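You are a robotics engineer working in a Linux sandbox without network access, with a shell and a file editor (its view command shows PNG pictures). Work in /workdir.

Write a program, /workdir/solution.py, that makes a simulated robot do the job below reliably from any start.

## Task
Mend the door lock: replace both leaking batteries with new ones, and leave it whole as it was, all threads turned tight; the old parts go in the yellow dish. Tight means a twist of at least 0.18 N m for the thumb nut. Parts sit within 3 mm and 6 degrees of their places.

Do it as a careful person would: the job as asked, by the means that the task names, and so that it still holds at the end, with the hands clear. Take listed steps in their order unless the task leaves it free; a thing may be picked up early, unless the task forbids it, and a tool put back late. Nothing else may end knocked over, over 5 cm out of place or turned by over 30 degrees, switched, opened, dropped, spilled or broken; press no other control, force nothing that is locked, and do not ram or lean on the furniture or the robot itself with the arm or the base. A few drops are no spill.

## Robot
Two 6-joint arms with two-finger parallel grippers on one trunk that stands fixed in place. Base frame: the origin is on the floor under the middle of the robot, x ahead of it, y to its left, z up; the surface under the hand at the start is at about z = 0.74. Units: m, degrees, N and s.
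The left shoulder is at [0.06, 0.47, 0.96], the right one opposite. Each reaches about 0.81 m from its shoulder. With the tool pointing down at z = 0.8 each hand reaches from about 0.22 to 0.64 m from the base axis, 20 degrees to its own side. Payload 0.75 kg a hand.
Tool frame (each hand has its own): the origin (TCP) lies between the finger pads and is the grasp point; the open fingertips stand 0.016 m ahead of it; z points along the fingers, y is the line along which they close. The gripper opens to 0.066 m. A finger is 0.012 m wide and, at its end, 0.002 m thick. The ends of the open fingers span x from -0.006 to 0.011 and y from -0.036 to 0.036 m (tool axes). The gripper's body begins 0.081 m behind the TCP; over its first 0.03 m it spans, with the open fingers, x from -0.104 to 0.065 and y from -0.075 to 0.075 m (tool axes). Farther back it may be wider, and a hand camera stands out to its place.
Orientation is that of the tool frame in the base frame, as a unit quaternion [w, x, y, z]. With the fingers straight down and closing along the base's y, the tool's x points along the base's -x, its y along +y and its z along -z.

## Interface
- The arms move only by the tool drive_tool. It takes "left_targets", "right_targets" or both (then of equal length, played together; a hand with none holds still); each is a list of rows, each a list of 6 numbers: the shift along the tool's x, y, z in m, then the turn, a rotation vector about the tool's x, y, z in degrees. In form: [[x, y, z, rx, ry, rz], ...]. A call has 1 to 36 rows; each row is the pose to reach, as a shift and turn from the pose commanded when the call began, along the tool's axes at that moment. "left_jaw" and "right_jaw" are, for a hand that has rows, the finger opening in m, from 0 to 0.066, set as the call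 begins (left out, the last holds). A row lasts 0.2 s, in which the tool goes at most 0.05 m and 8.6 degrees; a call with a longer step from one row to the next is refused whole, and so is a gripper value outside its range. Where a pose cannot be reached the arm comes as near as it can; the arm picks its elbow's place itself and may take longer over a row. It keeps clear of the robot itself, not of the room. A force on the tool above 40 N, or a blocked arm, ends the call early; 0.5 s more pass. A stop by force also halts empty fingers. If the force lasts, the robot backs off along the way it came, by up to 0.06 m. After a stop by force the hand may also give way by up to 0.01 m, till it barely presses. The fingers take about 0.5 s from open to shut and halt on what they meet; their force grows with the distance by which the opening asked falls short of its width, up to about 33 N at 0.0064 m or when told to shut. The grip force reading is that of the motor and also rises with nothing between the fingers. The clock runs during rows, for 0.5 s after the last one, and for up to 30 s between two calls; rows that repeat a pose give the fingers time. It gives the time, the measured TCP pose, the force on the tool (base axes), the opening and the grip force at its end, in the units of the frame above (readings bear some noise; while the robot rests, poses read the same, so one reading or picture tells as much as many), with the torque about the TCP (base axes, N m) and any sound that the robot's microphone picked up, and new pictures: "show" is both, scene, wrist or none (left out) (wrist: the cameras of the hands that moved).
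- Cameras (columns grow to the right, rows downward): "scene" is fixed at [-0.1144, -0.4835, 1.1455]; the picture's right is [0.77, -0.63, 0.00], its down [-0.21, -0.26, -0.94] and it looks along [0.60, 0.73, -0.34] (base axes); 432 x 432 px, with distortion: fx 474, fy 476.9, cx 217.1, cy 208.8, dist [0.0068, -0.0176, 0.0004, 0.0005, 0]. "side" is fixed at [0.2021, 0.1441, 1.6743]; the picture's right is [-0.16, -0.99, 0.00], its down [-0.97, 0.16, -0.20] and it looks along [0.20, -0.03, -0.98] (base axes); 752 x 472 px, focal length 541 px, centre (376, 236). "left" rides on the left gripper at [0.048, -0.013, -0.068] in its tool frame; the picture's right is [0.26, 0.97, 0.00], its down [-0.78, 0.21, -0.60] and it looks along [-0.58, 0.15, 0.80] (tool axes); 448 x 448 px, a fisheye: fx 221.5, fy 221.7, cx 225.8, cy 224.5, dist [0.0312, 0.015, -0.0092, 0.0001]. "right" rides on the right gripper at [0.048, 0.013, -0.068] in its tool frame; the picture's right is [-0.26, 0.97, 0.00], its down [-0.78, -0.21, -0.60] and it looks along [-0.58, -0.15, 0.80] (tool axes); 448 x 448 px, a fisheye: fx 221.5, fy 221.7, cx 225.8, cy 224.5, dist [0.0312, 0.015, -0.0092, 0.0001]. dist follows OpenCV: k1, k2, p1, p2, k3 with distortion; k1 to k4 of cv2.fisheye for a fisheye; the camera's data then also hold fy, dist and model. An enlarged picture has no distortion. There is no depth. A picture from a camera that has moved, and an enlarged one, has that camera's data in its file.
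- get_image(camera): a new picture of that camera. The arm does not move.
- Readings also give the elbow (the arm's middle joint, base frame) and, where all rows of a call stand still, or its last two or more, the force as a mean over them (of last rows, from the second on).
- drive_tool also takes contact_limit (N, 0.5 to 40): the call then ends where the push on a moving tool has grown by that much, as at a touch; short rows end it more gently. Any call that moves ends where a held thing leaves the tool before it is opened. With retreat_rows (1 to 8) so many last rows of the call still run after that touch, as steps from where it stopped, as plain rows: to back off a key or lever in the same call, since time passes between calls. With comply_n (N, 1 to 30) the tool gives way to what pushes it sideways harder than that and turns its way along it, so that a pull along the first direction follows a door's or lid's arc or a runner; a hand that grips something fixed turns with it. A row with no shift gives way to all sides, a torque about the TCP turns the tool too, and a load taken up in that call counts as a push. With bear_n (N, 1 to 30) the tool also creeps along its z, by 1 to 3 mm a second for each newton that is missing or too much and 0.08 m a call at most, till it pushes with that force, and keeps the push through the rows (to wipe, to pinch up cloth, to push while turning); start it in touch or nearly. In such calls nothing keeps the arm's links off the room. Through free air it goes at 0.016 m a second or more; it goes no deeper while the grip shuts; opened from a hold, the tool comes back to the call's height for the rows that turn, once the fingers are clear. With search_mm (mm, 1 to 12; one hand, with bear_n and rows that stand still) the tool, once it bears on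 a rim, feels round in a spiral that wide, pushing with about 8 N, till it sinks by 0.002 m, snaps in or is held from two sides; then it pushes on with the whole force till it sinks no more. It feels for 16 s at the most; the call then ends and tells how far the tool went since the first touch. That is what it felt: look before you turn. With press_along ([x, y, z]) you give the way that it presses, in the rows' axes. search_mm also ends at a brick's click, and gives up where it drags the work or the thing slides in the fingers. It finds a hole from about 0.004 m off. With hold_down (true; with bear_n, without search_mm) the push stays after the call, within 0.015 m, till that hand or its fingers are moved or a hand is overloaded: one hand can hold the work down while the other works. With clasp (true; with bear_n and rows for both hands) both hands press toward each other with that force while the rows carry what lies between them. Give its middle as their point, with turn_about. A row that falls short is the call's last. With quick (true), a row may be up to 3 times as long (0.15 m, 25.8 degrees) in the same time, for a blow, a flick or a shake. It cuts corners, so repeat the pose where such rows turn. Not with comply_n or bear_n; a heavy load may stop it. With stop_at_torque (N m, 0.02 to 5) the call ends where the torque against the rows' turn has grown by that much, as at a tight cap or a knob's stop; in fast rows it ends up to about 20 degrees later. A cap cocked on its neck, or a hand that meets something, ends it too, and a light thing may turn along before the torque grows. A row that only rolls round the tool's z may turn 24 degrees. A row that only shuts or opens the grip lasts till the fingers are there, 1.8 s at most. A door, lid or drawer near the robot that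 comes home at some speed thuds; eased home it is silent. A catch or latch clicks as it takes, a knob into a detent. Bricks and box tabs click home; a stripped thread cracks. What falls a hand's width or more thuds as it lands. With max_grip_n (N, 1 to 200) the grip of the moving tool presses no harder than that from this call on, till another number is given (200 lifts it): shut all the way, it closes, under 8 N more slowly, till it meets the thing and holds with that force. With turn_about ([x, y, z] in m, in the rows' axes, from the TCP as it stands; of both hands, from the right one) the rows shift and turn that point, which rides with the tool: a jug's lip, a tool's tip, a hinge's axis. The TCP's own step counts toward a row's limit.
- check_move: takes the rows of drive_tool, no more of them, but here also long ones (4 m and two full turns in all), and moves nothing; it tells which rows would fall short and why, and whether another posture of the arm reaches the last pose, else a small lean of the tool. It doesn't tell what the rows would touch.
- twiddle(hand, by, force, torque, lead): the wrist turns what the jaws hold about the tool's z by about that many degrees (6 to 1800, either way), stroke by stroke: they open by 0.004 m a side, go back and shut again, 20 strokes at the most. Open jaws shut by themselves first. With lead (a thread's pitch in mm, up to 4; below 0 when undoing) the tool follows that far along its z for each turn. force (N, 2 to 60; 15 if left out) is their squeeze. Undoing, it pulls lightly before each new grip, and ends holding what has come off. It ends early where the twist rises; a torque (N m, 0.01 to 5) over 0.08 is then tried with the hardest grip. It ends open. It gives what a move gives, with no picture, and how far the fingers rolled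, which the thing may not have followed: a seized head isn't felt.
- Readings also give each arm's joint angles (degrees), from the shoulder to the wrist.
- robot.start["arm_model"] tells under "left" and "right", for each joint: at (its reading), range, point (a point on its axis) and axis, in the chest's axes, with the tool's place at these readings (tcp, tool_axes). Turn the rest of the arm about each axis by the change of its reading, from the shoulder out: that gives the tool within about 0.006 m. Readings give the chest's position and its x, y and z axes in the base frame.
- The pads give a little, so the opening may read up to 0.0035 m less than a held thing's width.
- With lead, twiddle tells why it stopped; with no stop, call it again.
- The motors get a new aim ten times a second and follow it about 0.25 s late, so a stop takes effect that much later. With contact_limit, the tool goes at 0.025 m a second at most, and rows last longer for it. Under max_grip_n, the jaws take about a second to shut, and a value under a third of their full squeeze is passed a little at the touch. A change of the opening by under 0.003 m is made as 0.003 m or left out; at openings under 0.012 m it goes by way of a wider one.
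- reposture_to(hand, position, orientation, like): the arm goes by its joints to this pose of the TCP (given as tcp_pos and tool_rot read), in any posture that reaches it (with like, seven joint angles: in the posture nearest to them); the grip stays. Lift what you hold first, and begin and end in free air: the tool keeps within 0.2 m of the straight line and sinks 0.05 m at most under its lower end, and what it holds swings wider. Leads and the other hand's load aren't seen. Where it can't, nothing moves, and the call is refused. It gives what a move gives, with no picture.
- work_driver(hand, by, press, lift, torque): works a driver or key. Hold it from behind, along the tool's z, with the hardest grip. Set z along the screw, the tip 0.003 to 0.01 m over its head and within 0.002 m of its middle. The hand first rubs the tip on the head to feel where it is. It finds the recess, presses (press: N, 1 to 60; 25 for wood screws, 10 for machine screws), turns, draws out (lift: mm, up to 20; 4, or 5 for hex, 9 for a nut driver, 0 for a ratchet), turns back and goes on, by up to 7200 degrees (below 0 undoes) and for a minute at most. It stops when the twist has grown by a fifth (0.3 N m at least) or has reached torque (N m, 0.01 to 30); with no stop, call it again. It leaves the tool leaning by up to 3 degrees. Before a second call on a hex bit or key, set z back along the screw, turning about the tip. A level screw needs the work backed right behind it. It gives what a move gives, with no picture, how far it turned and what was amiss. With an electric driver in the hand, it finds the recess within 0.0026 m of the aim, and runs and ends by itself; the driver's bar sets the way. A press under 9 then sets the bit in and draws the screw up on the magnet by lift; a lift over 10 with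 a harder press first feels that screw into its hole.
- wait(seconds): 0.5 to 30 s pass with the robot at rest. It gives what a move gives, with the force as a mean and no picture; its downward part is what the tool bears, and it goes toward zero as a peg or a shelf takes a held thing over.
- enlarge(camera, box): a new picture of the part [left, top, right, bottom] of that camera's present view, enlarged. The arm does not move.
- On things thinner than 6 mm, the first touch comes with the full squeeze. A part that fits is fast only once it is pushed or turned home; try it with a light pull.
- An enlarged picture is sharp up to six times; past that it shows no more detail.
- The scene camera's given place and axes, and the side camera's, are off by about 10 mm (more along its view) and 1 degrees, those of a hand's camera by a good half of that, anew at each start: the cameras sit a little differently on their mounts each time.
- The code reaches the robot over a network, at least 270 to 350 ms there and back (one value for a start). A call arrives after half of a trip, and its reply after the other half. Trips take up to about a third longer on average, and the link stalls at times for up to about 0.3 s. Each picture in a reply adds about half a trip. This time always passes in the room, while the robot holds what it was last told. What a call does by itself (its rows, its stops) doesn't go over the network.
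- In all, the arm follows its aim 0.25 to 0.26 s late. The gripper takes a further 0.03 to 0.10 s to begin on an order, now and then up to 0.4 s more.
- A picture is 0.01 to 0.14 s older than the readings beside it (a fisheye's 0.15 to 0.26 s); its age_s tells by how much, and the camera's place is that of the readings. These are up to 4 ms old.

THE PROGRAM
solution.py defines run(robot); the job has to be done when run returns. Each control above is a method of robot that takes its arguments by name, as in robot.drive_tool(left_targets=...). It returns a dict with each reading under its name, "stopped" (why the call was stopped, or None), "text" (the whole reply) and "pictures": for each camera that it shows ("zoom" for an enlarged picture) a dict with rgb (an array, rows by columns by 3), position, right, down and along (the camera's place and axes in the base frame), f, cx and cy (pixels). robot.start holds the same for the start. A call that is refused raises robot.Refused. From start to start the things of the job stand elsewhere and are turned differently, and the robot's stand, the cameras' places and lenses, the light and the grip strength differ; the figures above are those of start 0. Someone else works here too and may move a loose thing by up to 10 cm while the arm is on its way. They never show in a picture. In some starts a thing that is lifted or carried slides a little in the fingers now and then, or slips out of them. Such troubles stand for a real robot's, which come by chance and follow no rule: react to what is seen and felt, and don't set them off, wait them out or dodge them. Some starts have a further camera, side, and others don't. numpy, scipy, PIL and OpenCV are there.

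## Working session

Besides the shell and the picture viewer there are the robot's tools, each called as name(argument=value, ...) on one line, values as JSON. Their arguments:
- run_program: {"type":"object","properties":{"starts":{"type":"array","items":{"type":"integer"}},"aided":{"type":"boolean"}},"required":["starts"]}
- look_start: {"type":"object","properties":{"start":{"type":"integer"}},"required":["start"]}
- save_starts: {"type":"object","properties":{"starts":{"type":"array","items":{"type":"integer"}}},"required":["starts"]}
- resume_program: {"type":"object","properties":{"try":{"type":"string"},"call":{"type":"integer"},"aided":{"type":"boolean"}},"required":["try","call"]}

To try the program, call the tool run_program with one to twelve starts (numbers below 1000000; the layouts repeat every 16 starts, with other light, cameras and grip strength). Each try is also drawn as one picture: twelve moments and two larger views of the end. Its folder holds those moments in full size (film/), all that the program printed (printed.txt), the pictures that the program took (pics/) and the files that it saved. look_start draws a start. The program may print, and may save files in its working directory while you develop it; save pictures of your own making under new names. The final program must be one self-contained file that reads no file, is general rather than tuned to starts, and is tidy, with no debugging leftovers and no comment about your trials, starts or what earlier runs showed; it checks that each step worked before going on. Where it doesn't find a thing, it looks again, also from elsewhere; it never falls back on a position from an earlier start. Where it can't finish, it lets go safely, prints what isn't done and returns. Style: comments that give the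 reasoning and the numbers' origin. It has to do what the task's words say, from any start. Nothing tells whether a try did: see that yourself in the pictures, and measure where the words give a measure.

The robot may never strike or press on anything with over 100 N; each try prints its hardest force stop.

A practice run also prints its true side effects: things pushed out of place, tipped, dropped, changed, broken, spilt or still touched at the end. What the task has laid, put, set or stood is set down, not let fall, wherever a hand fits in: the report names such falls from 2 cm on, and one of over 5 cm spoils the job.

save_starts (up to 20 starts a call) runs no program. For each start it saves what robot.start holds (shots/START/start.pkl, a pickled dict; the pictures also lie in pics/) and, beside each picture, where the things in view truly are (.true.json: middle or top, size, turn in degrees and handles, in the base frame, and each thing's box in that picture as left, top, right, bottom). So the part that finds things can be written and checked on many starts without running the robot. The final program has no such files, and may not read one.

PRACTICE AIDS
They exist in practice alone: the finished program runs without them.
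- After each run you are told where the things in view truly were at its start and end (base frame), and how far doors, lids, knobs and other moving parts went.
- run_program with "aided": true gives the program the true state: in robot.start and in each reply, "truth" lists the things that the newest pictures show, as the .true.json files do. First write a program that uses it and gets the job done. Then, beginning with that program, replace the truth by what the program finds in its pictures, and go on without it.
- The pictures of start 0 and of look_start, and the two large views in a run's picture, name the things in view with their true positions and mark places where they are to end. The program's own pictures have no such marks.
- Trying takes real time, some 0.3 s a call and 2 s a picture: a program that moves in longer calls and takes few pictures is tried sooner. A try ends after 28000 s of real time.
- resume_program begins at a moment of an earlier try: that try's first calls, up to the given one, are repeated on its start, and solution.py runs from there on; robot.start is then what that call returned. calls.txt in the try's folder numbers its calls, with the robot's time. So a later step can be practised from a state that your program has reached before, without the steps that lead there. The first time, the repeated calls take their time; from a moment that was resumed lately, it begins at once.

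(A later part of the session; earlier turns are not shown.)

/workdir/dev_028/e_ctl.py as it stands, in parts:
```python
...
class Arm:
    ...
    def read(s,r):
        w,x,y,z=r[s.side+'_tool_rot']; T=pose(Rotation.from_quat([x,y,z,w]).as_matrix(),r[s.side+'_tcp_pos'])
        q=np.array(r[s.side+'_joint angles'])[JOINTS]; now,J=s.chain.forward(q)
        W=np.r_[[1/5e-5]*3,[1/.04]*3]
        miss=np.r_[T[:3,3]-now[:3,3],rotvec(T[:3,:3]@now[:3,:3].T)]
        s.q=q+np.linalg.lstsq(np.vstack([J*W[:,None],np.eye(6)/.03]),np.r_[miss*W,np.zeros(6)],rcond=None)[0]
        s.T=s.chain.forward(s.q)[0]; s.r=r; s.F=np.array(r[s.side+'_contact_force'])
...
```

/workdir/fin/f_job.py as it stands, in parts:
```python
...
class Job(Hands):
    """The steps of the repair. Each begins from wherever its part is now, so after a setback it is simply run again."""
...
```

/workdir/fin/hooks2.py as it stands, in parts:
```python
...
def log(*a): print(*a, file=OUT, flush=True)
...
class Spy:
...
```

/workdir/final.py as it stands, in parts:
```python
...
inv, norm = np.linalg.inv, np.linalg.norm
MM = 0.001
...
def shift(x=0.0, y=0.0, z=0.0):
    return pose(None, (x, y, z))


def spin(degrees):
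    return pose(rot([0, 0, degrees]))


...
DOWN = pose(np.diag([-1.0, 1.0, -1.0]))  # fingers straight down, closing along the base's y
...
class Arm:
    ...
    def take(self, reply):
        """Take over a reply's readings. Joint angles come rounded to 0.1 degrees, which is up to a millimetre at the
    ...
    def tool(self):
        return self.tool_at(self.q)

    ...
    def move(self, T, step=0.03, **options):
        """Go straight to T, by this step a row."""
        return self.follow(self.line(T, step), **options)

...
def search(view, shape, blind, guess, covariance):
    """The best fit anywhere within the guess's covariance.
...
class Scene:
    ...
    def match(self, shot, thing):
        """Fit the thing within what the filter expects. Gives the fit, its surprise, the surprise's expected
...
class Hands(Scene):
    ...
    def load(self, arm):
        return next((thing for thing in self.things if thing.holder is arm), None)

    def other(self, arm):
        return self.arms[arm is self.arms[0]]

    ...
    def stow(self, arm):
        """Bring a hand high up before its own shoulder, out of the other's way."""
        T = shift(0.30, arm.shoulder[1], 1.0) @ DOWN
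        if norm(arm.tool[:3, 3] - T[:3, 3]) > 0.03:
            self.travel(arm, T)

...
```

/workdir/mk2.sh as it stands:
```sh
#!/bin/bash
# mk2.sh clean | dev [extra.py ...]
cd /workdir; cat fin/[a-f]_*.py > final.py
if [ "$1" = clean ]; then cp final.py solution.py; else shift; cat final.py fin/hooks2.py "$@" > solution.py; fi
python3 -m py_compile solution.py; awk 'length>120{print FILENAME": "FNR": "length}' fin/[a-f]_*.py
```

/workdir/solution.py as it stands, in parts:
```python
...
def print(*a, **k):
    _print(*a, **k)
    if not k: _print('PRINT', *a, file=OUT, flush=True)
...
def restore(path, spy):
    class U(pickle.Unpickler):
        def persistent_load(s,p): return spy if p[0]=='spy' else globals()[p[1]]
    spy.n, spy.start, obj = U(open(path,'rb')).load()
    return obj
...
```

```bash
cd /workdir; awk '/STEP 10/,/DONE/' runs/029_start30/log.txt | cut -c1-220; cat runs/029_start30/printed.txt | tail -5
```

```text
STEP 10 put on and tighten a thumb nut
   cheapest 0.15 ['left', 0, 0, 0]
   see #381 l tray       share 0.92 n 65 chi 1 moved [-0.  -0.7  0.2] [-0.1 -0.  -0.2]
   see #381 l cell rest  share 0.93 n 117 chi 4 moved [-1.  -0.5  1.9] [-0.1  0.1 -0. ]
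   see #381 l yellow dish share 0.90 n 176 chi 5 moved [-0.4 -1.6 -0.2] [ 0.1 -0.   0.3]
   see #381 l thumb nut  share 0.96 n 56 chi 2 moved [-1.2 -0.3 -0.6] [-0.1  0.   0. ]
   cheapest 0.15 ['left', 0, 0, 0]
   see #383 l thumb nut  share 0.96 n 56 chi 0 moved [ 0.1  0.1 -0.2] [-0.1 -0.1 -0. ]
    settle l #387 t 861 p [416.3 186.3 784.8] err [ 0.4 -0.2  0.7] rot [-0.2 -0.1  0.5] w 36.0 F [-0.3, 0.4, -0.4] q6 -59
lower True l #388 t 863 p [414.8 187.1 763.6] err [-1.1  0.6 -0.5] rot [-0.   0.1  0.2] w 36.0 F [2.5, -1.7, -1.7] q6 -60
      shut l #389 t 865 p [415.  187.  763.8]  w 25.0 F [-3.0, 1.9, 1.0] q6 -60
lifts True l #390 t 867 p [414.6 187.1 777. ]  w 25.0 F [1.0, -1.2, -1.7] q6 -60
   see #392 l thumb nut  share 0.91 n 47 chi 1 moved [ 0.7  0.2 -0.1] [-0.1 -1.1 -0. ]
      probe thumb nut  0.91 [ 0.7  0.2 -0.1] [-0.1 -1.1 -0. ] obj 62
   see #392 l thumb nut  share 0.91 n 47 chi 1 moved [ 0.7  0.2 -0.1] [-0.1 -1.1 -0. ]
   see #394 l thumb nut  share 0.96 n 47 chi 0 moved [-0.   0.2 -0.2] [ 0.7  0.  -0. ]
      probe thumb nut  0.96 [-0.   0.2 -0.2] [ 0.7  0.  -0. ] obj 0
   see #395 l lock       share 0.93 n 133 chi 1 moved [-0.8 -0.4  0.1] [0.  0.2 0.1]
    settle l #397 t 881 p [317.6  56.  835.4] err [ 0.5 -0.6  0.4] rot [-0.   0.1  0.2] w 25.0 F [1.8, -2.3, -1.7] q6 60
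    settle l #398 t 882 p [317.8  56.3 827.2] err [ 0.7 -0.4  0.2] rot [-0.  -0.1 -0.1] w 25.0 F [2.0, -2.3, -2.2] q6 60
   see #399 l thumb nut  share 0.96 n 47 chi 0 moved [-0.   0.2 -0.2] [ 0.7  0.1 -0. ]
      probe thumb nut  0.96 [-0.   0.2 -0.2] [ 0.7  0.1 -0. ] obj 0
    settle l #401 t 886 p [317.2  56.9 827.4] err [0.1 0.3 0.4] rot [ 0.1  0.1 -0. ] w 25.0 F [3.4, -5.2, -2.5] q6 60
      push l #402 t 888 p [317.   57.  820.5] err [-0.2  0.2  1.1] rot [-0.2 -0.  -0.1] w 25.0 F [1.8, -4.7, 4.5] q6 60
 turn True l #403 t 893 p [317.1  56.6 818.5]  w 25.0 F [0.2, -0.2, 1.8] q6 -159
   see #407 l lock       share 0.92 n 83 chi 6 moved [ 0.6 -1.   0.2] [ 0.1  0.1 -0.4]
   see #407 l thumb nut  share 0.92 n 56 chi 0 moved [ 0.1 -0.2 -0.1] [-0.   0.1 -0. ]
    settle l #407 t 901 p [317.8  56.9 818.8] err [ 0.6  0.1 -0.7] rot [ 0.2  0.5 -0. ] w 36.0 F [0.3, -1.1, -2.7] q6 159
 shut h5.2 l #408 t 903 p [317.1  56.5 818.9]  w 24.3 F [0.6, -1.6, -0.5] q6 160
      push l #409 t 905 p [317.3  56.5 818.8] err [0.3 0.  2.9] rot [-0.3 -0.2 -0.1] w 24.3 F [1.0, -3.1, 9.9] q6 160
 turn True l #410 t 910 p [317.7  56.7 817.6]  w 24.3 F [-3.4, 5.2, 3.6] q6 -159
   see #414 l lock       share 0.94 n 84 chi 1 moved [ 0.1  0.3 -0. ] [ 0.1  0.1 -0.1]
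   see #414 l thumb nut  share 0.93 n 56 chi 0 moved [-0.  -0.1 -0.2] [-0.   0.1 -0. ]
    settle l #414 t 917 p [317.9  56.9 817.7] err [ 0.6  0.2 -0.7] rot [-0.2  0.2 -0. ] w 36.2 F [-1.4, 1.4, -3.0] q6 159
 shut h4.2 l #415 t 920 p [317.4  56.7 817.9]  w 24.8 F [0.6, -2.0, -0.6] q6 160
      push l #416 t 921 p [317.5  56.7 817.9] err [ 0.2 -0.   3. ] rot [ 0.  -0.2  0. ] w 24.8 F [-0.7, 0.5, 9.6] q6 160
 turn True l #417 t 925 p [317.6  57.1 817. ]  w 24.5 F [4.0, -6.4, 11.0] q6 -159
   see #421 l lock       share 0.92 n 83 chi 1 moved [-0.3  0.1  0.2] [ 0.1  0.  -0. ]
   see #421 l thumb nut  share 0.91 n 56 chi 0 moved [-0.  -0.   0.2] [-0.   0.1 -0. ]
    settle l #421 t 932 p [318.   57.3 817.5] err [ 0.7  0.3 -0.2] rot [-0.2 -0.1  0. ] w 36.5 F [4.1, -7.1, -1.6] q6 159
 shut h3.5 l #422 t 935 p [317.4  56.8 817.5]  w 24.8 F [0.4, -2.0, -0.5] q6 160
 turn True l #423 t 939 p [317.   56.9 817.1]  w 24.8 F [0.7, -1.0, 0.2] q6 -159
   see #427 l lock       share 0.93 n 83 chi 1 moved [ 0.1 -0.   0.1] [ 0.1  0.1 -0.2]
   see #427 l thumb nut  share 0.91 n 56 chi 0 moved [ 0.  -0.1  0.1] [-0.   0.1 -0. ]
    settle l #431 t 953 p [316.7  57.1 818.2] err [-0.4  0.1  1.3] rot [-0.3  0.2  0.2] w 35.7 F [0.0, -0.5, -2.8] q6 159
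 shut h2.6 l #432 t 955 p [316.9  57.1 818.4]  w 24.3 F [-1.5, 2.1, 0.5] q6 159
 turn True l #433 t 960 p [316.2  57.1 818.2]  w 24.3 F [1.0, -2.4, 0.0] q6 -159
   see #437 l lock       share 0.90 n 82 chi 3 moved [ 0.3 -0.6  0.1] [ 0.1  0.1 -0.3]
   see #437 l thumb nut  share 0.90 n 56 chi 1 moved [ 0.1 -0.1  0.1] [-0.   0.1 -0. ]
    settle l #439 t 971 p [316.6  56.1 816.6] err [ 0.4 -0.6  0.5] rot [-0.  -0.   0.1] w 36.2 F [7.3, -10.7, -0.4] q6 160
 shut h1.8 l #440 t 973 p [316.6  56.1 816.3]  w 24.8 F [4.5, -7.7, -0.2] q6 160
 turn True l #441 t 978 p [315.7  56.8 815.5]  w 24.8 F [0.6, -0.6, 0.3] q6 -159
   see #445 l lock       share 0.90 n 82 chi 8 moved [-0.4 -1.   0.2] [ 0.1 -0.  -0.5]
   see #445 l thumb nut  share 0.90 n 56 chi 1 moved [-0.1 -0.2  0.3] [-0.   0.1 -0. ]
    settle l #445 t 986 p [315.7  57.5 815.6] err [0.7 0.2 0.2] rot [ 0.1 -0.   0. ] w 35.7 F [2.7, -4.9, -1.9] q6 159
 shut h1.1 l #446 t 988 p [314.8  56.9 815.6]  w 24.8 F [-1.2, 1.6, 0.0] q6 160
 turn True l #448 t 1005 p [314.5  57.4 815.1]  w 24.5 F [0.0, -0.1, -0.7] q6 -160
   see #452 l lock       share 0.94 n 82 chi 2 moved [-0.2 -0.4  0.1] [ 0.   0.  -0.2]
   see #452 l thumb nut  share 0.93 n 56 chi 0 moved [-0.  -0.1  0. ] [-0.   0.1 -0. ]
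    settle l #452 t 1012 p [314.5  57.5 815.4] err [ 0.1 -0.   0.8] rot [0.2 0.2 0. ] w 36.5 F [3.6, -5.3, -2.4] q6 160
 shut h0.3 l #453 t 1015 p [314.4  57.5 815.4]  w 24.3 F [0.4, -3.0, -0.3] q6 160
   #454 drive_tool: stopped in row 11 (left hand): the torque grew by the amount asked; the commanded pose is now the measured one []
turn False l #454 t 1018 p [314.2  57.3 815.7]  w 24.3 F [-6.0, 7.9, 0.3] q6 104
   see #458 l lock       share 0.92 n 83 chi 1 moved [ 0.3  0.2 -0. ] [0.  0.1 0. ]
   see #458 l thumb nut  share 0.90 n 56 chi 0 moved [ 0.1 -0.  -0.2] [-0.   0.1 -0. ]
    settle l #461 t 1029 p [313.7  59.6 812.1] err [-0.2  0.1 -2.3] rot [0.2 0.3 0.5] w 36.0 F [1.3, -3.0, -1.8] q6 161
 shut h0.1 l #462 t 1031 p [313.8  59.6 812.2]  w 24.5 F [1.7, -3.6, -0.5] q6 161
   #463 drive_tool: stopped in row 4 (left hand): the torque grew by the amount asked; the commanded pose is now the measured one []
turn False l #463 t 1034 p [314.1  59.9 812.2]  w 24.5 F [-4.4, 7.8, 0.2] q6 153
 turn True l #464 t 1035 p [314.2  59.9 812.2]  w 24.5 F [-0.9, 1.9, -1.0] q6 151
      settled twist 0.06
 turn True l #468 t 1040 p [314.2  59.9 812.2]  w 24.5 F [-1.1, 1.6, -0.1] q6 148
      settled twist 0.05
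 turn True l #472 t 1046 p [314.2  59.5 812.3]  w 24.5 F [-1.4, 1.4, 0.1] q6 146
      settled twist 0.07
 turn True l #476 t 1051 p [314.3  59.5 812.2]  w 24.5 F [2.2, -4.6, 1.6] q6 144
      settled twist 0.17
 turn True l #480 t 1056 p [313.9  59.4 812.3]  w 24.5 F [2.5, -4.4, 0.3] q6 141
      settled twist 0.07
 turn True l #484 t 1062 p [313.8  59.4 812.3]  w 24.5 F [-6.4, 9.5, 0.3] q6 139
      settled twist 0.16
   see #490 l lock       share 0.93 n 83 chi 3 moved [-0.2 -0.6  0.1] [ 0.   0.  -0.3]
   see #490 l thumb nut  share 0.91 n 56 chi 0 moved [-0.  -0.1  0.1] [-0.   0.1 -0. ]
    settle l #491 t 1072 p [313.2  58.  813.1] err [-0.5  0.5 -1.5] rot [0.1 0.1 0.2] w 36.5 F [-0.4, 0.8, -1.7] q6 161
 shut h0.2 l #492 t 1073 p [313.2  57.9 813.2]  w 24.8 F [0.0, 0.6, 0.3] q6 161
   #493 drive_tool: stopped in row 3 (left hand): the torque grew by the amount asked; the commanded pose is now the measured one []
turn False l #493 t 1075 p [313.1  58.4 813.2]  w 25.0 F [-3.8, 8.0, -0.2] q6 159
   see #497 l lock       share 0.93 n 83 chi 0 moved [-0. -0. -0.] [ 0.   0.1 -0. ]
   see #497 l thumb nut  share 0.91 n 56 chi 0 moved [-0.  -0.1 -0.2] [-0.   0.1 -0. ]
    settle l #499 t 1084 p [312.8  59.4 813.9] err [-0.2 -0.4 -0.5] rot [0.1 0.1 0.5] w 36.0 F [1.3, -3.5, -1.1] q6 163
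 shut h0.1 l #500 t 1086 p [312.8  59.3 813.9]  w 24.8 F [1.9, -4.2, 0.2] q6 163
   #501 drive_tool: stopped in row 10 (left hand): the torque grew by the amount asked; the commanded pose is now the measured one []
turn False l #501 t 1090 p [313.6  59.8 814.1]  w 24.5 F [-4.7, 8.6, 0.7] q6 140
 turn True l #502 t 1091 p [313.6  59.7 814.1]  w 24.5 F [-2.6, 2.8, 0.8] q6 140
      settled twist 0.29
   see #509 l lock       share 0.94 n 173 chi 5 moved [ 0.2 -1.5 -0.2] [ 0.  -0.1  0.7]
   see #509 l thumb nut  share 0.93 n 56 chi 0 moved [ 0.  -0.1  0.5] [-0.6  0.6  0. ]
      probe thumb nut seated 0.93 [ 0.  -0.1  0.5] [-0.6  0.6  0. ] obj 3
CHECKPOINT 11 call 509
STEP 11 put on and tighten a thumb nut
   cheapest 0.04 ['left', 90, 0, 0]
   see #511 l tray       share 0.77 n 41 chi 7 moved [-4.5 -1.6  1.6] [-0.   0.4  0.2]
   see #511 l thumb nut  share 0.95 n 56 chi 5 moved [-2.7 -0.5 -0.3] [-0.1  0.2  0.1]
   cheapest 0.04 ['left', 60, 0, 0]
   see #513 l thumb nut  share 0.96 n 56 chi 2 moved [-0.1 -0.7 -0.2] [ 0. -0. -0.]
    settle l #520 t 1124 p [511.7 275.3 780.7] err [-1.1  0.9 -3.7] rot [-0.2 -0.5  0.1] w 36.0 F [11.3, -5.6, -1.8] q6 -15
lower True l #521 t 1126 p [509.5 276.2 762.3] err [-3.3  1.7 -2.2] rot [0.2 0.4 0.1] w 36.0 F [-4.4, 1.8, -1.4] q6 -15
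      shut l #522 t 1128 p [509.7 276.4 762.4]  w 23.8 F [-5.8, 1.4, -0.2] q6 -15
lifts True l #523 t 1131 p [508.5 276.9 775.3]  w 23.8 F [6.4, -3.5, -1.5] q6 -15
   see #525 l thumb nut  share 0.92 n 46 chi 3 moved [ 1.1  2.  -0.3] [ 1.3 -0.8 -0. ]
      probe thumb nut  0.92 [ 1.1  2.  -0.3] [ 1.3 -0.8 -0. ] obj 757
   see #525 l thumb nut  share 0.92 n 46 chi 3 moved [ 1.1  2.  -0.3] [ 1.3 -0.8 -0. ]
   cheapest 0.18 [[0.513, 0.274, 0.746], -96.674, 0]
   see #527 l thumb nut  share 0.91 n 46 chi 1 moved [ 0.2  0.5 -0.6] [ 0.7 -0.5 -0. ]
      probe thumb nut  0.91 [ 0.2  0.5 -0.6] [ 0.7 -0.5 -0. ] obj 1
lower True l #529 t 1139 p [508.3 277.2 762.3] err [-0.2  0.   0.4] rot [-0.   0.   0.2] w 23.8 F [1.4, -0.9, -2.8] q6 -14
   see #532 l thumb nut  share 0.96 n 56 chi 1 moved [-0.3 -1.4  0.6] [ 0. -0.  0.]
   cheapest 0.04 ['left', 60, 0, 0]
   see #534 l tray       share 0.66 n 45 chi 1 moved [-0.7 -0.   0.1] [0. 0. 0.]
   see #534 l thumb nut  share 0.92 n 56 chi 0 moved [-0.1 -0.1  0.1] [0. 0. 0.]
   cheapest 0.04 ['left', 60, 0, 0]
   see #536 l thumb nut  share 0.95 n 56 chi 0 moved [-0.1  0.1  0.3] [-0. -0.  0.]
    settle l #537 t 1152 p [511.8 274.9 785. ] err [0.1 0.3 0.4] rot [ 0.1 -0.   0. ] w 36.7 F [-9.0, 3.3, -2.3] q6 -14
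lower True l #538 t 1155 p [511.  275.3 763.2] err [-0.8  0.6 -1.4] rot [0.1 0.1 0.1] w 36.7 F [-4.6, 2.2, -2.0] q6 -14
      shut l #539 t 1156 p [511.2 275.1 763.6]  w 24.5 F [-4.3, 2.0, 0.5] q6 -14
lifts True l #540 t 1159 p [512.9 274.3 778. ]  w 24.5 F [4.8, -2.5, -3.1] q6 -14
   see #542 l thumb nut  share 0.91 n 45 chi 1 moved [ 0.6  1.1 -0.4] [ 1.  -0.6 -0. ]
      probe thumb nut  0.91 [ 0.6  1.1 -0.4] [ 1.  -0.6 -0. ] obj 170
   see #542 l thumb nut  share 0.91 n 45 chi 1 moved [ 0.6  1.1 -0.4] [ 1.  -0.6 -0. ]
   see #544 l thumb nut  share 0.96 n 45 chi 0 moved [-0.1  0.2 -0.2] [ 0.6  0.3 -0. ]
      probe thumb nut  0.96 [-0.1  0.2 -0.2] [ 0.6  0.3 -0. ] obj 0
   see #545 l lock       share 0.94 n 115 chi 1 moved [-0.6  0.8 -0.3] [ 0.2  0.1 -0.2]
    settle l #551 t 1178 p [331.2 153.8 842.1] err [ 0.8 -1.5  6.9] rot [ 1.3  0.7 -0.2] w 24.5 F [-1.8, 1.9, -2.3] q6 60
    settle l #557 t 1187 p [330.9 154.3 828.3] err [ 0.5 -1.1  1.1] rot [ 0.  -0.1 -0.2] w 24.5 F [-4.2, 3.1, -3.0] q6 59
   see #558 l thumb nut  share 0.96 n 45 chi 0 moved [-0.1  0.2 -0.2] [ 0.7  0.3 -0. ]
      probe thumb nut  0.96 [-0.1  0.2 -0.2] [ 0.7  0.3 -0. ] obj 1
    settle l #564 t 1198 p [331.  154.8 829.1] err [ 0.6 -0.7  1.8] rot [ 0.2  0.  -0. ] w 24.5 F [0.7, -1.1, -1.9] q6 59
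      push l #565 t 1200 p [330.1 154.9 821.3] err [-0.4 -0.6  0.3] rot [-0.1  0.1  0.1] w 24.5 F [3.8, -2.6, 6.2] q6 59
      push l #566 t 1202 p [330.8 155.4 818.9] err [ 0.3 -0.   2.3] rot [-0.2  0.   0.1] w 24.5 F [1.8, -1.9, 13.3] q6 59
 turn True l #567 t 1206 p [333.8 155.2 818.1]  w 24.3 F [1.0, 0.4, 2.8] q6 -156
   see #571 l lock       share 0.95 n 133 chi 8 moved [ 0.4 -0.4 -0.1] [-0.  -0.2 -0.8]
   see #571 l thumb nut  share 0.94 n 56 chi 0 moved [-0.   0.  -0.2] [-0.  0. -0.]
    settle l #574 t 1220 p [332.2 156.1 821.5] err [-0.2  0.4  1.5] rot [ 0.5 -0.3  0. ] w 36.2 F [-1.1, -0.7, -1.7] q6 163
 shut h5.2 l #575 t 1222 p [332.1 155.8 821.6]  w 24.5 F [-6.6, 6.9, 0.3] q6 163
      push l #576 t 1224 p [332.5 155.9 821.5] err [0.3 0.1 2.9] rot [-0.  -0.1  0.1] w 24.5 F [2.1, -2.7, 15.9] q6 164
 turn True l #577 t 1228 p [332.4 155.8 820.8]  w 24.5 F [-0.4, -1.2, 8.5] q6 -156
   see #581 l lock       share 0.95 n 134 chi 1 moved [0.1 0.2 0.2] [-0.   0.   0.1]
   see #581 l thumb nut  share 0.93 n 56 chi 0 moved [-0.1 -0.  -0.1] [-0.1  0.   0. ]
    settle l #582 t 1238 p [332.2 155.4 819.6] err [-0.3 -0.2  0.5] rot [-0.  -0.3 -0.1] w 36.5 F [-3.4, 2.5, -1.4] q6 162
 shut h4.3 l #583 t 1240 p [332.6 155.4 819.7]  w 25.0 F [-0.3, -0.2, 0.2] q6 162
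      push l #584 t 1241 p [332.9 155.7 819.7] err [0.3 0.3 3. ] rot [-0.1 -0.   0. ] w 25.0 F [-2.0, 2.7, 14.0] q6 162
 turn True l #585 t 1245 p [332.7 155.8 818.4]  w 25.0 F [-7.4, 7.3, 8.8] q6 -156
   see #589 l lock       share 0.94 n 134 chi 1 moved [0.2 0.2 0.2] [-0.   0.   0.1]
   see #589 l thumb nut  share 0.93 n 56 chi 0 moved [-0.  -0.1 -0. ] [-0.  0.  0.]
    settle l #592 t 1259 p [333.  154.7 817.9] err [ 0.3 -0.7 -0.4] rot [-0.1 -0.   0. ] w 36.0 F [0.5, -1.1, -1.4] q6 163
 shut h3.4 l #593 t 1261 p [333.1 154.7 818. ]  w 24.3 F [1.2, -2.0, -0.3] q6 163
 turn True l #594 t 1265 p [333.5 155.3 817.6]  w 24.3 F [-1.3, 1.8, -1.1] q6 -156
   see #598 l lock       share 0.94 n 132 chi 1 moved [-0.4 -0.1  0.1] [ 0.   0.  -0.1]
   see #598 l thumb nut  share 0.92 n 56 chi 0 moved [-0.1 -0.1  0. ] [-0.  0.  0.]
    settle l #599 t 1275 p [333.4 155.4 818.4] err [ 0.7 -0.3  1. ] rot [-0.   0.1  0.4] w 36.2 F [-2.2, 1.8, -2.1] q6 163
 shut h2.5 l #600 t 1277 p [332.9 154.9 818.4]  w 24.8 F [1.0, -1.6, 0.4] q6 163
 turn True l #601 t 1280 p [332.6 155.7 818. ]  w 24.8 F [-3.6, 1.8, -0.4] q6 -156
   see #605 l lock       share 0.94 n 132 chi 4 moved [ 0.2 -0.8  0.2] [ 0.1  0.  -0.2]
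   see #605 l thumb nut  share 0.92 n 56 chi 0 moved [ 0.  -0.2  0.1] [-0.  0.  0.]
    settle l #610 t 1297 p [331.9 156.2 817.8] err [-0.2  0.6  1.1] rot [ 0.2  0.2 -0.1] w 35.7 F [-0.7, 0.4, -1.2] q6 162
 shut h1.7 l #611 t 1298 p [331.8 156.  817.8]  w 24.8 F [-3.3, 2.4, 0.3] q6 162
 turn True l #613 t 1311 p [331.8 155.9 817.3]  w 24.8 F [-2.0, 0.6, 0.2] q6 -157
   see #617 l lock       share 0.94 n 126 chi 1 moved [-0.2 -0.2  0.2] [ 0.  -0.  -0.1]
   see #617 l thumb nut  share 0.92 n 56 chi 0 moved [-0.1 -0.1  0.2] [-0.  0.  0.]
    settle l #621 t 1326 p [332.4 155.8 816.6] err [ 0.3 -0.1  0.7] rot [ 0.2  0.2 -0.2] w 35.7 F [-1.7, 0.5, -3.2] q6 162
 shut h0.9 l #622 t 1328 p [332.1 155.6 816.9]  w 24.3 F [-6.2, 5.3, -0.9] q6 162
 turn True l #624 t 1350 p [332.1 156.  816.1]  w 24.3 F [1.1, -2.2, -0.9] q6 -156
   see #628 l lock       share 0.94 n 124 chi 1 moved [-0.1 -0.2  0.3] [ 0.1  0.  -0.2]
   see #628 l thumb nut  share 0.92 n 56 chi 0 moved [-0.  -0.1  0.2] [-0.  0.  0.]
    settle l #628 t 1357 p [332.1 156.3 816.4] err [0.  0.4 1.2] rot [0.1 0.2 0. ] w 36.2 F [1.3, -3.3, -1.4] q6 162
 shut h0.2 l #629 t 1360 p [331.7 156.2 816.5]  w 24.8 F [1.1, -0.6, 0.9] q6 163
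   #630 drive_tool: stopped in row 8 (left hand): the torque grew by the amount asked; the commanded pose is now the measured one []
turn False l #630 t 1363 p [331.8 156.2 816.5]  w 24.8 F [-1.1, 1.7, 0.9] q6 125
   see #634 l lock       share 0.95 n 126 chi 0 moved [-0.1 -0.1  0.1] [-0.   0.   0.1]
   see #634 l thumb nut  share 0.93 n 56 chi 0 moved [-0.  -0.1 -0.1] [-0.  0.  0.]
    settle l #636 t 1372 p [330.8 157.8 815.6] err [ 0.  -0.5  0.4] rot [0.1 0.1 0.5] w 35.7 F [2.1, -1.3, -1.8] q6 165
 shut h0.1 l #637 t 1374 p [330.7 157.7 815.6]  w 24.3 F [3.4, -2.9, -0.2] q6 165
   #638 drive_tool: stopped in row 4 (left hand): the torque grew by the amount asked; the commanded pose is now the measured one []
turn False l #638 t 1376 p [330.9 157.8 815.7]  w 24.5 F [-1.5, 2.5, 0.1] q6 159
 turn True l #639 t 1377 p [330.9 157.8 815.7]  w 24.3 F [-0.7, -1.7, -0.6] q6 159
      settled twist 0.25
 turn True l #643 t 1382 p [331.  157.9 815.7]  w 24.5 F [-3.0, 2.1, 0.3] q6 156
      settled twist 0.33
   see #650 l lock       share 0.97 n 173 chi 1 moved [ 0.  -0.   0.3] [ 0.  -0.   0.3]
   see #650 l thumb nut  share 0.94 n 56 chi 0 moved [-0.  -0.1  0.3] [-0.4  0.1  0. ]
      probe thumb nut seated 0.94 [-0.  -0.1  0.3] [-0.4  0.1  0. ] obj 1
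   thing thumb nut [311.87  58.01 803.54] -102 tilt 0.5
   thing thumb nut [331.85 156.   804.07] -102 tilt 0.5
   thing cover [322.07 107.09 779.81] -102 tilt 0.5
   thing strap [321.99 107.06 788.31] -102 tilt 0.5
   thing leaking cell [ 314.61 -128.45  759.26] -49 tilt 0.4
   thing leaking cell [ 292.14 -156.31  759.71] -3 tilt 0.2
   thing tray [387.64  33.41 744.67] 86 tilt 0.1
   thing leaflet [598.   51.9 740. ] -89 tilt 0.0
   thing lock [322.22 107.15 762.81] -102 tilt 0.5
   thing fresh cell [325.92 125.73 773.91] -12 tilt 0.5
   thing fresh cell [318.33  88.5  773.71] -12 tilt 0.5
   thing yellow dish [ 311.99 -155.23  757.78] 85 tilt 0.0
   thing cell rest [ 446.82 -161.18  756.24] 86 tilt 0.1
   offsets [ 0.45  0.29 -0.54 -1.23 -1.55  1.5 ] mount [ 42.67 -11.09 -67.86]
   offsets [-0.55  0.02 -0.14 -0.09 -0.39 -2.59] mount [ 50.     5.27 -69.95]
DONE
Both cells are changed, the old ones lie in the dish, and the lock is closed with its nuts tight.
```

```bash
cd /workdir; ls runs/029_start30 | grep -v -E '^(raw|see)_' | head -40; sed -n 544,553p runs/029_start30/calls.txt | cut -c1-400; cat > d1.py <<'E'
import sys,pickle,numpy as np
np.set_printoptions(precision=2,suppress=True,linewidth=200)
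import importlib.util,os
os.makedirs('/tmp/w',exist_ok=True); os.chdir('/tmp/w')
src=open('/workdir/solution.py').read()
import types
m=types.ModuleType('solution'); sys.modules['solution']=m; exec(src,m.__dict__)
class S: pass
for r in sys.argv[1:]:
    for k in range(12):
        job=m.restore('/workdir/runs/%s/ck_%d.pkl'%(r,k),S())
        print(r,k,*[ '%s c %s h %s'%(a.side[0],a.band[:,0],a.band[:,1]) for a in job.arms[:1]])
E
python3 d1.py 029_start30 029_start50
```

```text
calls.txt
ck_0.pkl
ck_1.pkl
ck_10.pkl
ck_11.pkl
ck_2.pkl
ck_3.pkl
ck_4.pkl
ck_5.pkl
ck_6.pkl
ck_7.pkl
ck_8.pkl
ck_9.pkl
film
film.png
fits.pkl
log.txt
pics
printed.txt
solution.py
544 1166.7 s enlarge
545 1167.2 s enlarge
546 1169.4 s drive_tool
547 1171.0 s drive_tool
548 1172.6 s drive_tool
549 1174.3 s drive_tool
550 1175.9 s drive_tool
551 1177.5 s drive_tool
552 1179.1 s drive_tool
553 1180.7 s drive_tool
029_start30 0 l c [ 0.11  0.15 -0.29 -0.35  0.37  0.1 ] h [0.17 0.82 0.54 0.09 0.17 0.27]
029_start30 1 l c [-0.07 -0.49  0.15  0.25 -0.11 -0.24] h [0.17 1.28 0.47 0.19 0.27 0.22]
029_start30 2 l c [ 0.16 -0.46  0.03 -0.19 -0.04  0.28] h [0.08 1.24 0.37 0.22 0.26 0.18]
029_start30 3 l c [ 0.13 -0.62  0.07  0.41 -0.15 -0.09] h [0.08 1.38 0.57 0.17 0.22 0.11]
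029_start30 4 l c [ 0.22 -0.16 -0.15  0.59  0.1  -0.14] h [0.12 0.98 0.49 0.18 0.26 0.12]
029_start30 5 l c [ 0.06 -0.86 -0.37  0.9  -0.06 -0.16] h [0.13 1.5  0.71 0.11 0.3  0.2 ]
029_start30 6 l c [ 0.13 -0.9  -0.36  0.83 -0.05 -0.2 ] h [0.11 1.44 0.69 0.11 0.33 0.15]
029_start30 7 l c [ 0.01 -0.38 -0.12  0.49  0.02 -0.18] h [0.11 1.07 0.55 0.08 0.18 0.22]
029_start30 8 l c [ 0.03 -0.47 -0.2   0.45  0.2  -0.33] h [0.11 1.15 0.36 0.13 0.15 0.24]
029_start30 9 l c [ 0.1  -0.52 -0.06  0.53 -0.16 -0.44] h [0.08 1.03 0.47 0.18 0.29 0.16]
029_start30 10 l c [ 0.04 -0.51  0.05  0.74 -0.04 -0.2 ] h [0.09 1.22 0.41 0.13 0.19 0.18]
029_start30 11 l c [ 0.03 -1.81 -0.14  0.5   0.22 -2.26] h [0.09 1.16 0.41 0.13 0.13 0.22]
029_start50 0 l c [ 0.53  0.14 -0.2  -0.97 -0.05  0.81] h [0.09 0.65 0.18 0.06 0.13 0.07]
029_start50 1 l c [ 0.04 -0.71 -0.04 -0.4   0.07  0.29] h [0.2  1.03 0.38 0.2  0.33 0.27]
029_start50 2 l c [-0.08 -0.05 -0.12 -0.45  0.41  0.21] h [0.21 0.94 0.49 0.13 0.29 0.22]
029_start50 3 l c [ 0.04 -0.82 -0.05 -0.5   0.18  0.21] h [0.17 1.35 0.25 0.14 0.27 0.19]
029_start50 4 l c [-0.09 -0.43  0.02 -0.07  0.28 -0.13] h [0.18 1.07 0.45 0.12 0.34 0.22]
029_start50 5 l c [ 0.77  0.42 -0.66 -0.79  0.32  0.69] h [0.07 1.19 0.46 0.24 0.34 0.12]
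029_start50 6 l c [ 0.74 -0.02 -0.93 -0.88  0.54  0.7 ] h [0.12 1.13 0.34 0.06 0.18 0.07]
029_start50 7 l c [-0.01 -0.64 -0.43 -0.34  0.24  0.23] h [0.16 1.14 0.23 0.19 0.24 0.07]
029_start50 8 l c [ 0.05 -0.8  -0.33 -0.33  0.23  0.18] h [0.15 1.25 0.25 0.18 0.25 0.23]
029_start50 9 l c [ 0.05 -0.75 -0.37 -0.4   0.17  0.25] h [0.11 1.11 0.29 0.22 0.3  0.15]
029_start50 10 l c [ 0.04 -0.6  -0.75 -0.43  0.52  0.12] h [0.1  1.17 0.24 0.15 0.15 0.2 ]
029_start50 11 l c [-0.04 -1.15 -0.89  0.    0.37 -0.63] h [0.16 1.24 0.3  0.19 0.21 0.17]
```

```bash
cd /workdir; cat > d2.py <<'E'
import sys,re,glob,numpy as np
np.set_printoptions(precision=2,suppress=True,linewidth=200)
for r in sorted(sum([glob.glob('runs/'+a+'*') for a in sys.argv[1:]],[])):
    E=[];L=[];last=0;calls=[]
    for l in open(r+'/log.txt'):
        m=re.match(r'\s*(settle|lower \w+) (\w) #(\d+).*err \[(.*?)\] rot \[(.*?)\]',l)
        n=re.search(r'#(\d+)',l)
        if m:
            e=np.array(m.group(4).split(),float)
            if m.group(1)=='settle': E.append(e); calls.append(int(n.group(1))-last)
            else: L.append(e)
        if n: last=int(n.group(1))
    E=np.array(E);L=np.array(L);calls=np.array(calls)
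    if len(E): print(r[5:],'settle n',len(E),'calls %.1f'%calls.mean(),'>=6:',(calls>=6).sum(),'xy rms %.2f max %.1f'%(np.sqrt((E[:,:2]**2).sum(1).mean()),np.hypot(E[:,0],E[:,1]).max()),'z rms %.2f'%np.sqrt((E[:,2]**2).mean()),'min %.1f max %.1f'%(E[:,2].min(),E[:,2].max()),'| lower xy rms %.2f max %.1f'%(np.sqrt((L[:,:2]**2).sum(1).mean()),np.hypot(L[:,0],L[:,1]).max()),'z min %.1f'%L[:,2].min())
E
python3 d2.py 028 029
python3 - <<'E'
import pickle,glob,numpy as np
for p in sorted(glob.glob('/workdir/shots/*/start.pkl'))[:24]:
    s=pickle.load(open(p,'rb')); print(p.split('/')[-2],s['left_tcp_pos'],s['left_tool_rot'],s['right_tcp_pos'],s['right_tool_rot'],s['arm_model']['left']['at'], s['left_joint angles'])
E
```

```text
029_start30 settle n 65 calls 2.2 >=6: 8 xy rms 0.64 max 1.7 z rms 1.40 min -3.7 max 6.9 | lower xy rms 1.72 max 3.7 z min -3.6
029_start50 settle n 65 calls 2.0 >=6: 4 xy rms 0.56 max 1.3 z rms 1.30 min -1.8 max 7.0 | lower xy rms 1.12 max 2.5 z min -1.8
0 [0.4448, 0.2902, 1.013] [-0.006, 0.001, 1.0, 0.003] [0.2793, -0.0779, 1.0744] [-0.002, 0.0, 1.0, -0.006] [25.09, 13.61, 0.01, 81.17, -0.04, 86.02, 24.96] [25.1, 13.6, 0.0, 81.2, 0.0, 86.0, 25.0]
1 [0.4103, 0.2662, 1.0163] [-0.004, 0.0, 1.0, 0.003] [0.2735, -0.0979, 1.0559] [-0.003, 0.0, 1.0, -0.006] [30.19, 9.66, 0.01, 86.05, 0.0, 84.9, 30.17] [30.2, 9.7, 0.0, 86.1, 0.0, 84.9, 30.2]
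10 [0.4719, 0.3641, 1.0009] [-0.006, 0.001, 1.0, 0.001] [0.3531, -0.0222, 0.9649] [-0.004, 0.0, 1.0, -0.006] [14.38, 13.87, 0.01, 83.07, 0.03, 83.78, 14.25] [14.4, 13.9, 0.0, 83.1, 0.0, 83.8, 14.3]
11 [0.3915, 0.3846, 1.0095] [-0.003, 0.001, 1.0, 0.002] [0.2882, -0.0337, 1.047] [-0.003, -0.001, 1.0, -0.006] [14.5, -2.06, 0.01, 102.16, -0.08, 80.39, 14.36] [14.5, -2.1, 0.0, 102.2, -0.1, 80.4, 14.4]
12 [0.3311, 0.4726, 1.0029] [-0.003, -0.001, 1.0, 0.0] [0.2877, 0.0314, 0.9637] [-0.004, -0.001, 1.0, -0.007] [-0.53, -15.21, 0.01, 117.22, -0.04, 78.29, -0.51] [-0.5, -15.2, 0.0, 117.2, 0.0, 78.3, -0.5]
13 [0.4187, 0.3574, 1.0177] [-0.006, 0.001, 1.0, 0.002] [0.3502, -0.0494, 0.9925] [-0.003, -0.001, 1.0, -0.006] [17.48, 4.07, 0.01, 93.12, -0.01, 83.54, 17.36] [17.5, 4.1, 0.0, 93.1, 0.0, 83.5, 17.4]
14 [0.4155, 0.2648, 1.028] [-0.005, 0.001, 1.0, 0.003] [0.2801, -0.0769, 1.0668] [-0.002, -0.001, 1.0, -0.005] [29.99, 10.51, 0.01, 82.65, 0.0, 87.61, 29.83] [30.0, 10.5, 0.0, 82.6, 0.0, 87.6, 29.8]
15 [0.347, 0.4679, 0.9963] [-0.005, 0.001, 1.0, -0.001] [0.2886, 0.0207, 0.9642] [-0.004, 0.0, 1.0, -0.008] [0.33, -11.74, 0.01, 115.17, 0.09, 77.22, 0.23] [0.3, -11.7, 0.0, 115.2, 0.1, 77.2, 0.2]
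2 [0.3194, 0.154, 1.0284] [-0.004, 0.001, 1.0, 0.004] [0.331, -0.1261, 1.0139] [-0.004, 0.0, 1.0, -0.005] [50.58, 10.15, 0.01, 83.01, 0.1, 87.51, 50.43] [50.6, 10.1, 0.0, 83.0, 0.1, 87.5, 50.4]
3 [0.3133, 0.1655, 1.0628] [-0.004, 0.0, 1.0, 0.004] [0.2728, -0.0983, 1.067] [-0.004, -0.002, 1.0, -0.005] [50.21, 7.64, 0.01, 79.88, 0.12, 93.23, 50.17] [50.2, 7.6, 0.0, 79.9, 0.1, 93.2, 50.2]
4 [0.3426, 0.3756, 1.0357] [-0.004, 0.001, 1.0, 0.002] [0.3535, -0.0119, 0.9642] [-0.004, -0.001, 1.0, -0.007] [18.54, -11.07, 0.01, 106.92, -0.09, 84.62, 18.39] [18.5, -11.1, 0.0, 106.9, -0.1, 84.6, 18.4]
5 [0.3344, 0.2513, 1.0613] [-0.004, 0.002, 1.0, 0.004] [0.3521, -0.0309, 0.9643] [-0.004, -0.001, 1.0, -0.006] [38.54, -1.27, 0.01, 91.33, -0.01, 90.57, 38.29] [38.5, -1.3, 0.0, 91.3, 0.0, 90.6, 38.3]
6 [0.2459, 0.3743, 1.0986] [-0.003, 0.001, 1.0, 0.001] [0.2861, 0.0454, 0.964] [-0.003, 0.0, 1.0, -0.007] [27.1, -27.6, 0.01, 108.98, 0.12, 99.05, 26.97] [27.1, -27.6, 0.0, 109.0, 0.1, 99.0, 27.0]
7 [0.3172, 0.1577, 1.056] [-0.003, 0.001, 1.0, 0.003] [0.3448, -0.0794, 0.9656] [-0.003, 0.0, 1.0, -0.006] [50.47, 9.25, 0.01, 78.98, 0.1, 92.41, 50.37] [50.5, 9.2, 0.0, 79.0, 0.1, 92.4, 50.4]
8 [0.3379, 0.2467, 1.0219] [-0.003, 0.001, 1.0, 0.004] [0.2818, -0.0653, 1.0552] [-0.004, -0.001, 1.0, -0.005] [38.8, 0.31, 0.01, 96.98, -0.05, 83.37, 38.7] [38.8, 0.3, 0.0, 97.0, -0.1, 83.4, 38.7]
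9 [0.3937, 0.4209, 1.0874] [-0.005, 0.001, 1.0, 0.0] [0.3535, 0.0138, 0.9642] [-0.004, 0.0, 1.0, -0.007] [8.35, -3.67, 0.01, 89.12, 0.06, 95.22, 8.21] [8.4, -3.7, 0.0, 89.1, 0.1, 95.2, 8.2]
```

```bash
cd /workdir; cp -r fin fin_029; cat > t1.py <<'E'
def run(robot):
    sync = robot.start['left_tcp_pos'][0] > 0   # always
    spy=Spy(robot)
    job=Job(spy)
    for phase in (0,1):
      for arm in job.arms[:1]:
        job.stow(job.other(arm))
        if phase:
            r=arm.reply
            q=arm.q.copy()
            arm.take(spy.reposture_to(hand=arm.side,position=r[arm.side+'_tcp_pos'],orientation=r[arm.side+'_tool_rot'],like=r[arm.side+'_joint angles']))
            print('sync moved',arm.q-q, arm.reply['text'][:300])
            arm.aim=q; arm.band[:,0]=0; arm.doubt[:,0,0]+=arm.HALF_PLAY**2
        for p in [(0.3,0.47,1.0),(0.35,0.08,0.88),(0.52,0.28,0.88),(0.33,-0.1,0.88),(0.3,0.47,1.0)]:
            T=shift(*p)@DOWN
            arm.move(T); e0=(arm.tool[:3,3]-T[:3,3])*1000
            es=[]
            for d in [(15,15,15),(0,0,0),(-15,15,-15),(0,0,0),(15,-15,15),(0,0,0)]:
                U=shift(*np.array(d)*MM)@T@spin(d[0]/5); arm.move(U); es.append(norm(arm.tool[:3,3]-U[:3,3])*1000)
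            print(phase,p,'first',e0,'then',np.array(es),'c',arm.band[:,0],'h',arm.band[:,1])
E
./mk2.sh dev t1.py
```

```text
(no output)
```

run_program(starts=[50,30])

```text
start 50: the program crashed; ended at 53 s after 22 calls; force stops 0; side effects: none; picture: runs/030_start50/film.png
truly, at the start (base frame, m): door lock middle [0.405, 0.137, 0.778], turned -92.0 degrees; battery cover middle [0.37, 0.084, 0.779], turned -92.0 degrees; fresh battery middle [0.588, -0.191, 0.748], turned 178.0 degrees; fresh battery middle [0.411, -0.082, 0.754], turned 97.0 degrees; thumb nut middle [0.372, 0.134, 0.803], turned -92.0 degrees; thumb nut middle [0.368, 0.034, 0.803], turned -92.0 degrees; yellow dish top [0.36, -0.189, 0.75], turned -88.0 degrees; yellow dish middle [0.36, -0.189, 0.758], turned -88.0 degrees; repair tray middle [0.415, 0.008, 0.747], turned -88.0 degrees; cell rest middle [0.495, -0.18, 0.753], turned -88.0 degrees; recycling tub middle [0.468, -0.41, 0.75], turned -90.0 degrees
truly, at the end (base frame, m): door lock middle [0.405, 0.137, 0.778], turned -92.0 degrees; battery cover middle [0.37, 0.084, 0.779], turned -92.0 degrees; fresh battery middle [0.588, -0.191, 0.748], turned 178.0 degrees; fresh battery middle [0.411, -0.081, 0.755], turned 97.0 degrees; thumb nut middle [0.372, 0.134, 0.803], turned -92.0 degrees; thumb nut middle [0.368, 0.034, 0.803], turned -92.0 degrees; yellow dish top [0.36, -0.189, 0.75], turned -88.0 degrees; recycling tub middle [0.468, -0.41, 0.75], turned -90.0 degrees; leaflet middle [0.728, 0.037, 0.873], turned -87.0 degrees; repair tray middle [0.415, 0.008, 0.747], turned -88.0 degrees; yellow dish middle [0.36, -0.189, 0.758], turned -88.0 degrees; cell rest middle [0.495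, -0.18, 0.753], turned -88.0 degrees
0 (0.3, 0.47, 1.0) first [-1.39 -1.61 -4.58] then [2.9  4.15 1.67 0.98 1.01 0.76] c [ 0.51 -0.11 -0.25 -0.9   0.12  0.74] h [0.2  0.74 0.48 0.14 0.11 0.1 ]
0 (0.35, 0.08, 0.88) first [-0.7  -2.41  2.6 ] then [10.01  1.68  1.1   1.34  0.69  1.55] c [ 0.02 -0.58  0.06 -0.21 -0.1   0.08] h [0.17 1.11 0.23 0.24 0.08 0.12]
0 (0.52, 0.28, 0.88) first [-1.96  0.48  1.78] then [4.95 2.28 1.17 2.83 1.44 1.79] c [ 0.17 -0.79 -0.11 -0.53 -0.07  0.36] h [0.15 1.26 0.43 0.24 0.08 0.14]
Traceback (most recent call last):
  File "solution.py", line 2107, in run
    arm.move(T); e0=(arm.tool[:3,3]-T[:3,3])*1000
    ~~~~~~~~^^^
  File "solution.py", line 2036, in new
    r=old(*a,**k); f(r,*a,**k); return r
  File "solution.py", line 345, in move
    return self.follow(self.line(T, step), **options)
                       ~~~~~~~~~^^^^^^^^^
  File "solution.py", line 333, in line
    raise Setback("a pose is out of the %s arm's reach" % self.side)
<run_path>.Setback: a pose is out of the left arm's reach

start 30: the program crashed; ended at 50 s after 22 calls; force stops 0; side effects: none; picture: runs/030_start30/film.png
truly, at the start (base frame, m): door lock middle [0.365, 0.155, 0.778], turned -97.0 degrees; battery cover middle [0.326, 0.104, 0.779], turned -97.0 degrees; fresh battery middle [0.487, 0.102, 0.755], turned 55.0 degrees; fresh battery middle [0.567, 0.013, 0.749], turned -179.0 degrees; thumb nut middle [0.332, 0.153, 0.803], turned -97.0 degrees; thumb nut middle [0.32, 0.054, 0.803], turned -97.0 degrees; yellow dish top [0.306, -0.154, 0.75], turned -94.0 degrees; yellow dish middle [0.306, -0.154, 0.758], turned -94.0 degrees; repair tray middle [0.38, 0.036, 0.747], turned -94.0 degrees; cell rest middle [0.441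, -0.158, 0.753], turned -94.0 degrees; leaflet middle [0.689, 0.072, 0.873], turned -86.0 degrees
truly, at the end (base frame, m): door lock middle [0.365, 0.155, 0.778], turned -97.0 degrees; battery cover middle [0.326, 0.104, 0.779], turned -97.0 degrees; fresh battery middle [0.487, 0.102, 0.755], turned 55.0 degrees; fresh battery middle [0.567, 0.013, 0.749], turned -179.0 degrees; thumb nut middle [0.332, 0.153, 0.803], turned -97.0 degrees; thumb nut middle [0.32, 0.054, 0.803], turned -97.0 degrees; yellow dish top [0.306, -0.154, 0.75], turned -94.0 degrees; leaflet middle [0.689, 0.072, 0.873], turned -86.0 degrees; repair tray middle [0.38, 0.036, 0.747], turned -94.0 degrees; recycling tub middle [0.468, -0.41, 0.75], turned -90.0 degrees; yellow dish middle [0.306, -0.154, 0.758], turned -94.0 degrees; cell rest middle [0.441, -0.158, 0.753], turned -94.0 degrees
0 (0.3, 0.47, 1.0) first [-0.04 -0.39  1.33] then [4.08 1.23 1.87 1.85 0.86 0.41] c [ 0.25  0.13 -0.19 -0.47  0.11  0.37] h [0.2  0.74 0.64 0.08 0.17 0.12]
0 (0.35, 0.08, 0.88) first [ 0.2   0.83 -2.66] then [7.2  2.72 1.51 1.91 0.23 2.27] c [-0.07 -1.07  0.41  0.34 -0.28 -0.24] h [0.13 1.2  0.6  0.24 0.09 0.19]
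0 (0.52, 0.28, 0.88) first [-0.51 -0.41  3.82] then [2.5  2.1  1.49 2.66 0.75 2.45] c [ 0.02 -0.84  0.22 -0.01 -0.17  0.09] h [0.12 1.22 0.43 0.15 0.08 0.18]
Traceback (most recent call last):
  File "solution.py", line 2107, in run
    arm.move(T); e0=(arm.tool[:3,3]-T[:3,3])*1000
    ~~~~~~~~^^^
  File "solution.py", line 2036, in new
    r=old(*a,**k); f(r,*a,**k); return r
  File "solution.py", line 345, in move
    return self.follow(self.line(T, step), **options)
                       ~~~~~~~~~^^^^^^^^^
  File "solution.py", line 333, in line
    raise Setback("a pose is out of the %s arm's reach" % self.side)
<run_path>.Setback: a pose is out of the left arm's reach
```

```bash
cd /workdir; sed -i 's/(0.33,-0.1,0.88)/(0.30,-0.03,0.88)/' t1.py; ./mk2.sh dev t1.py
```

```text
(no output)
```

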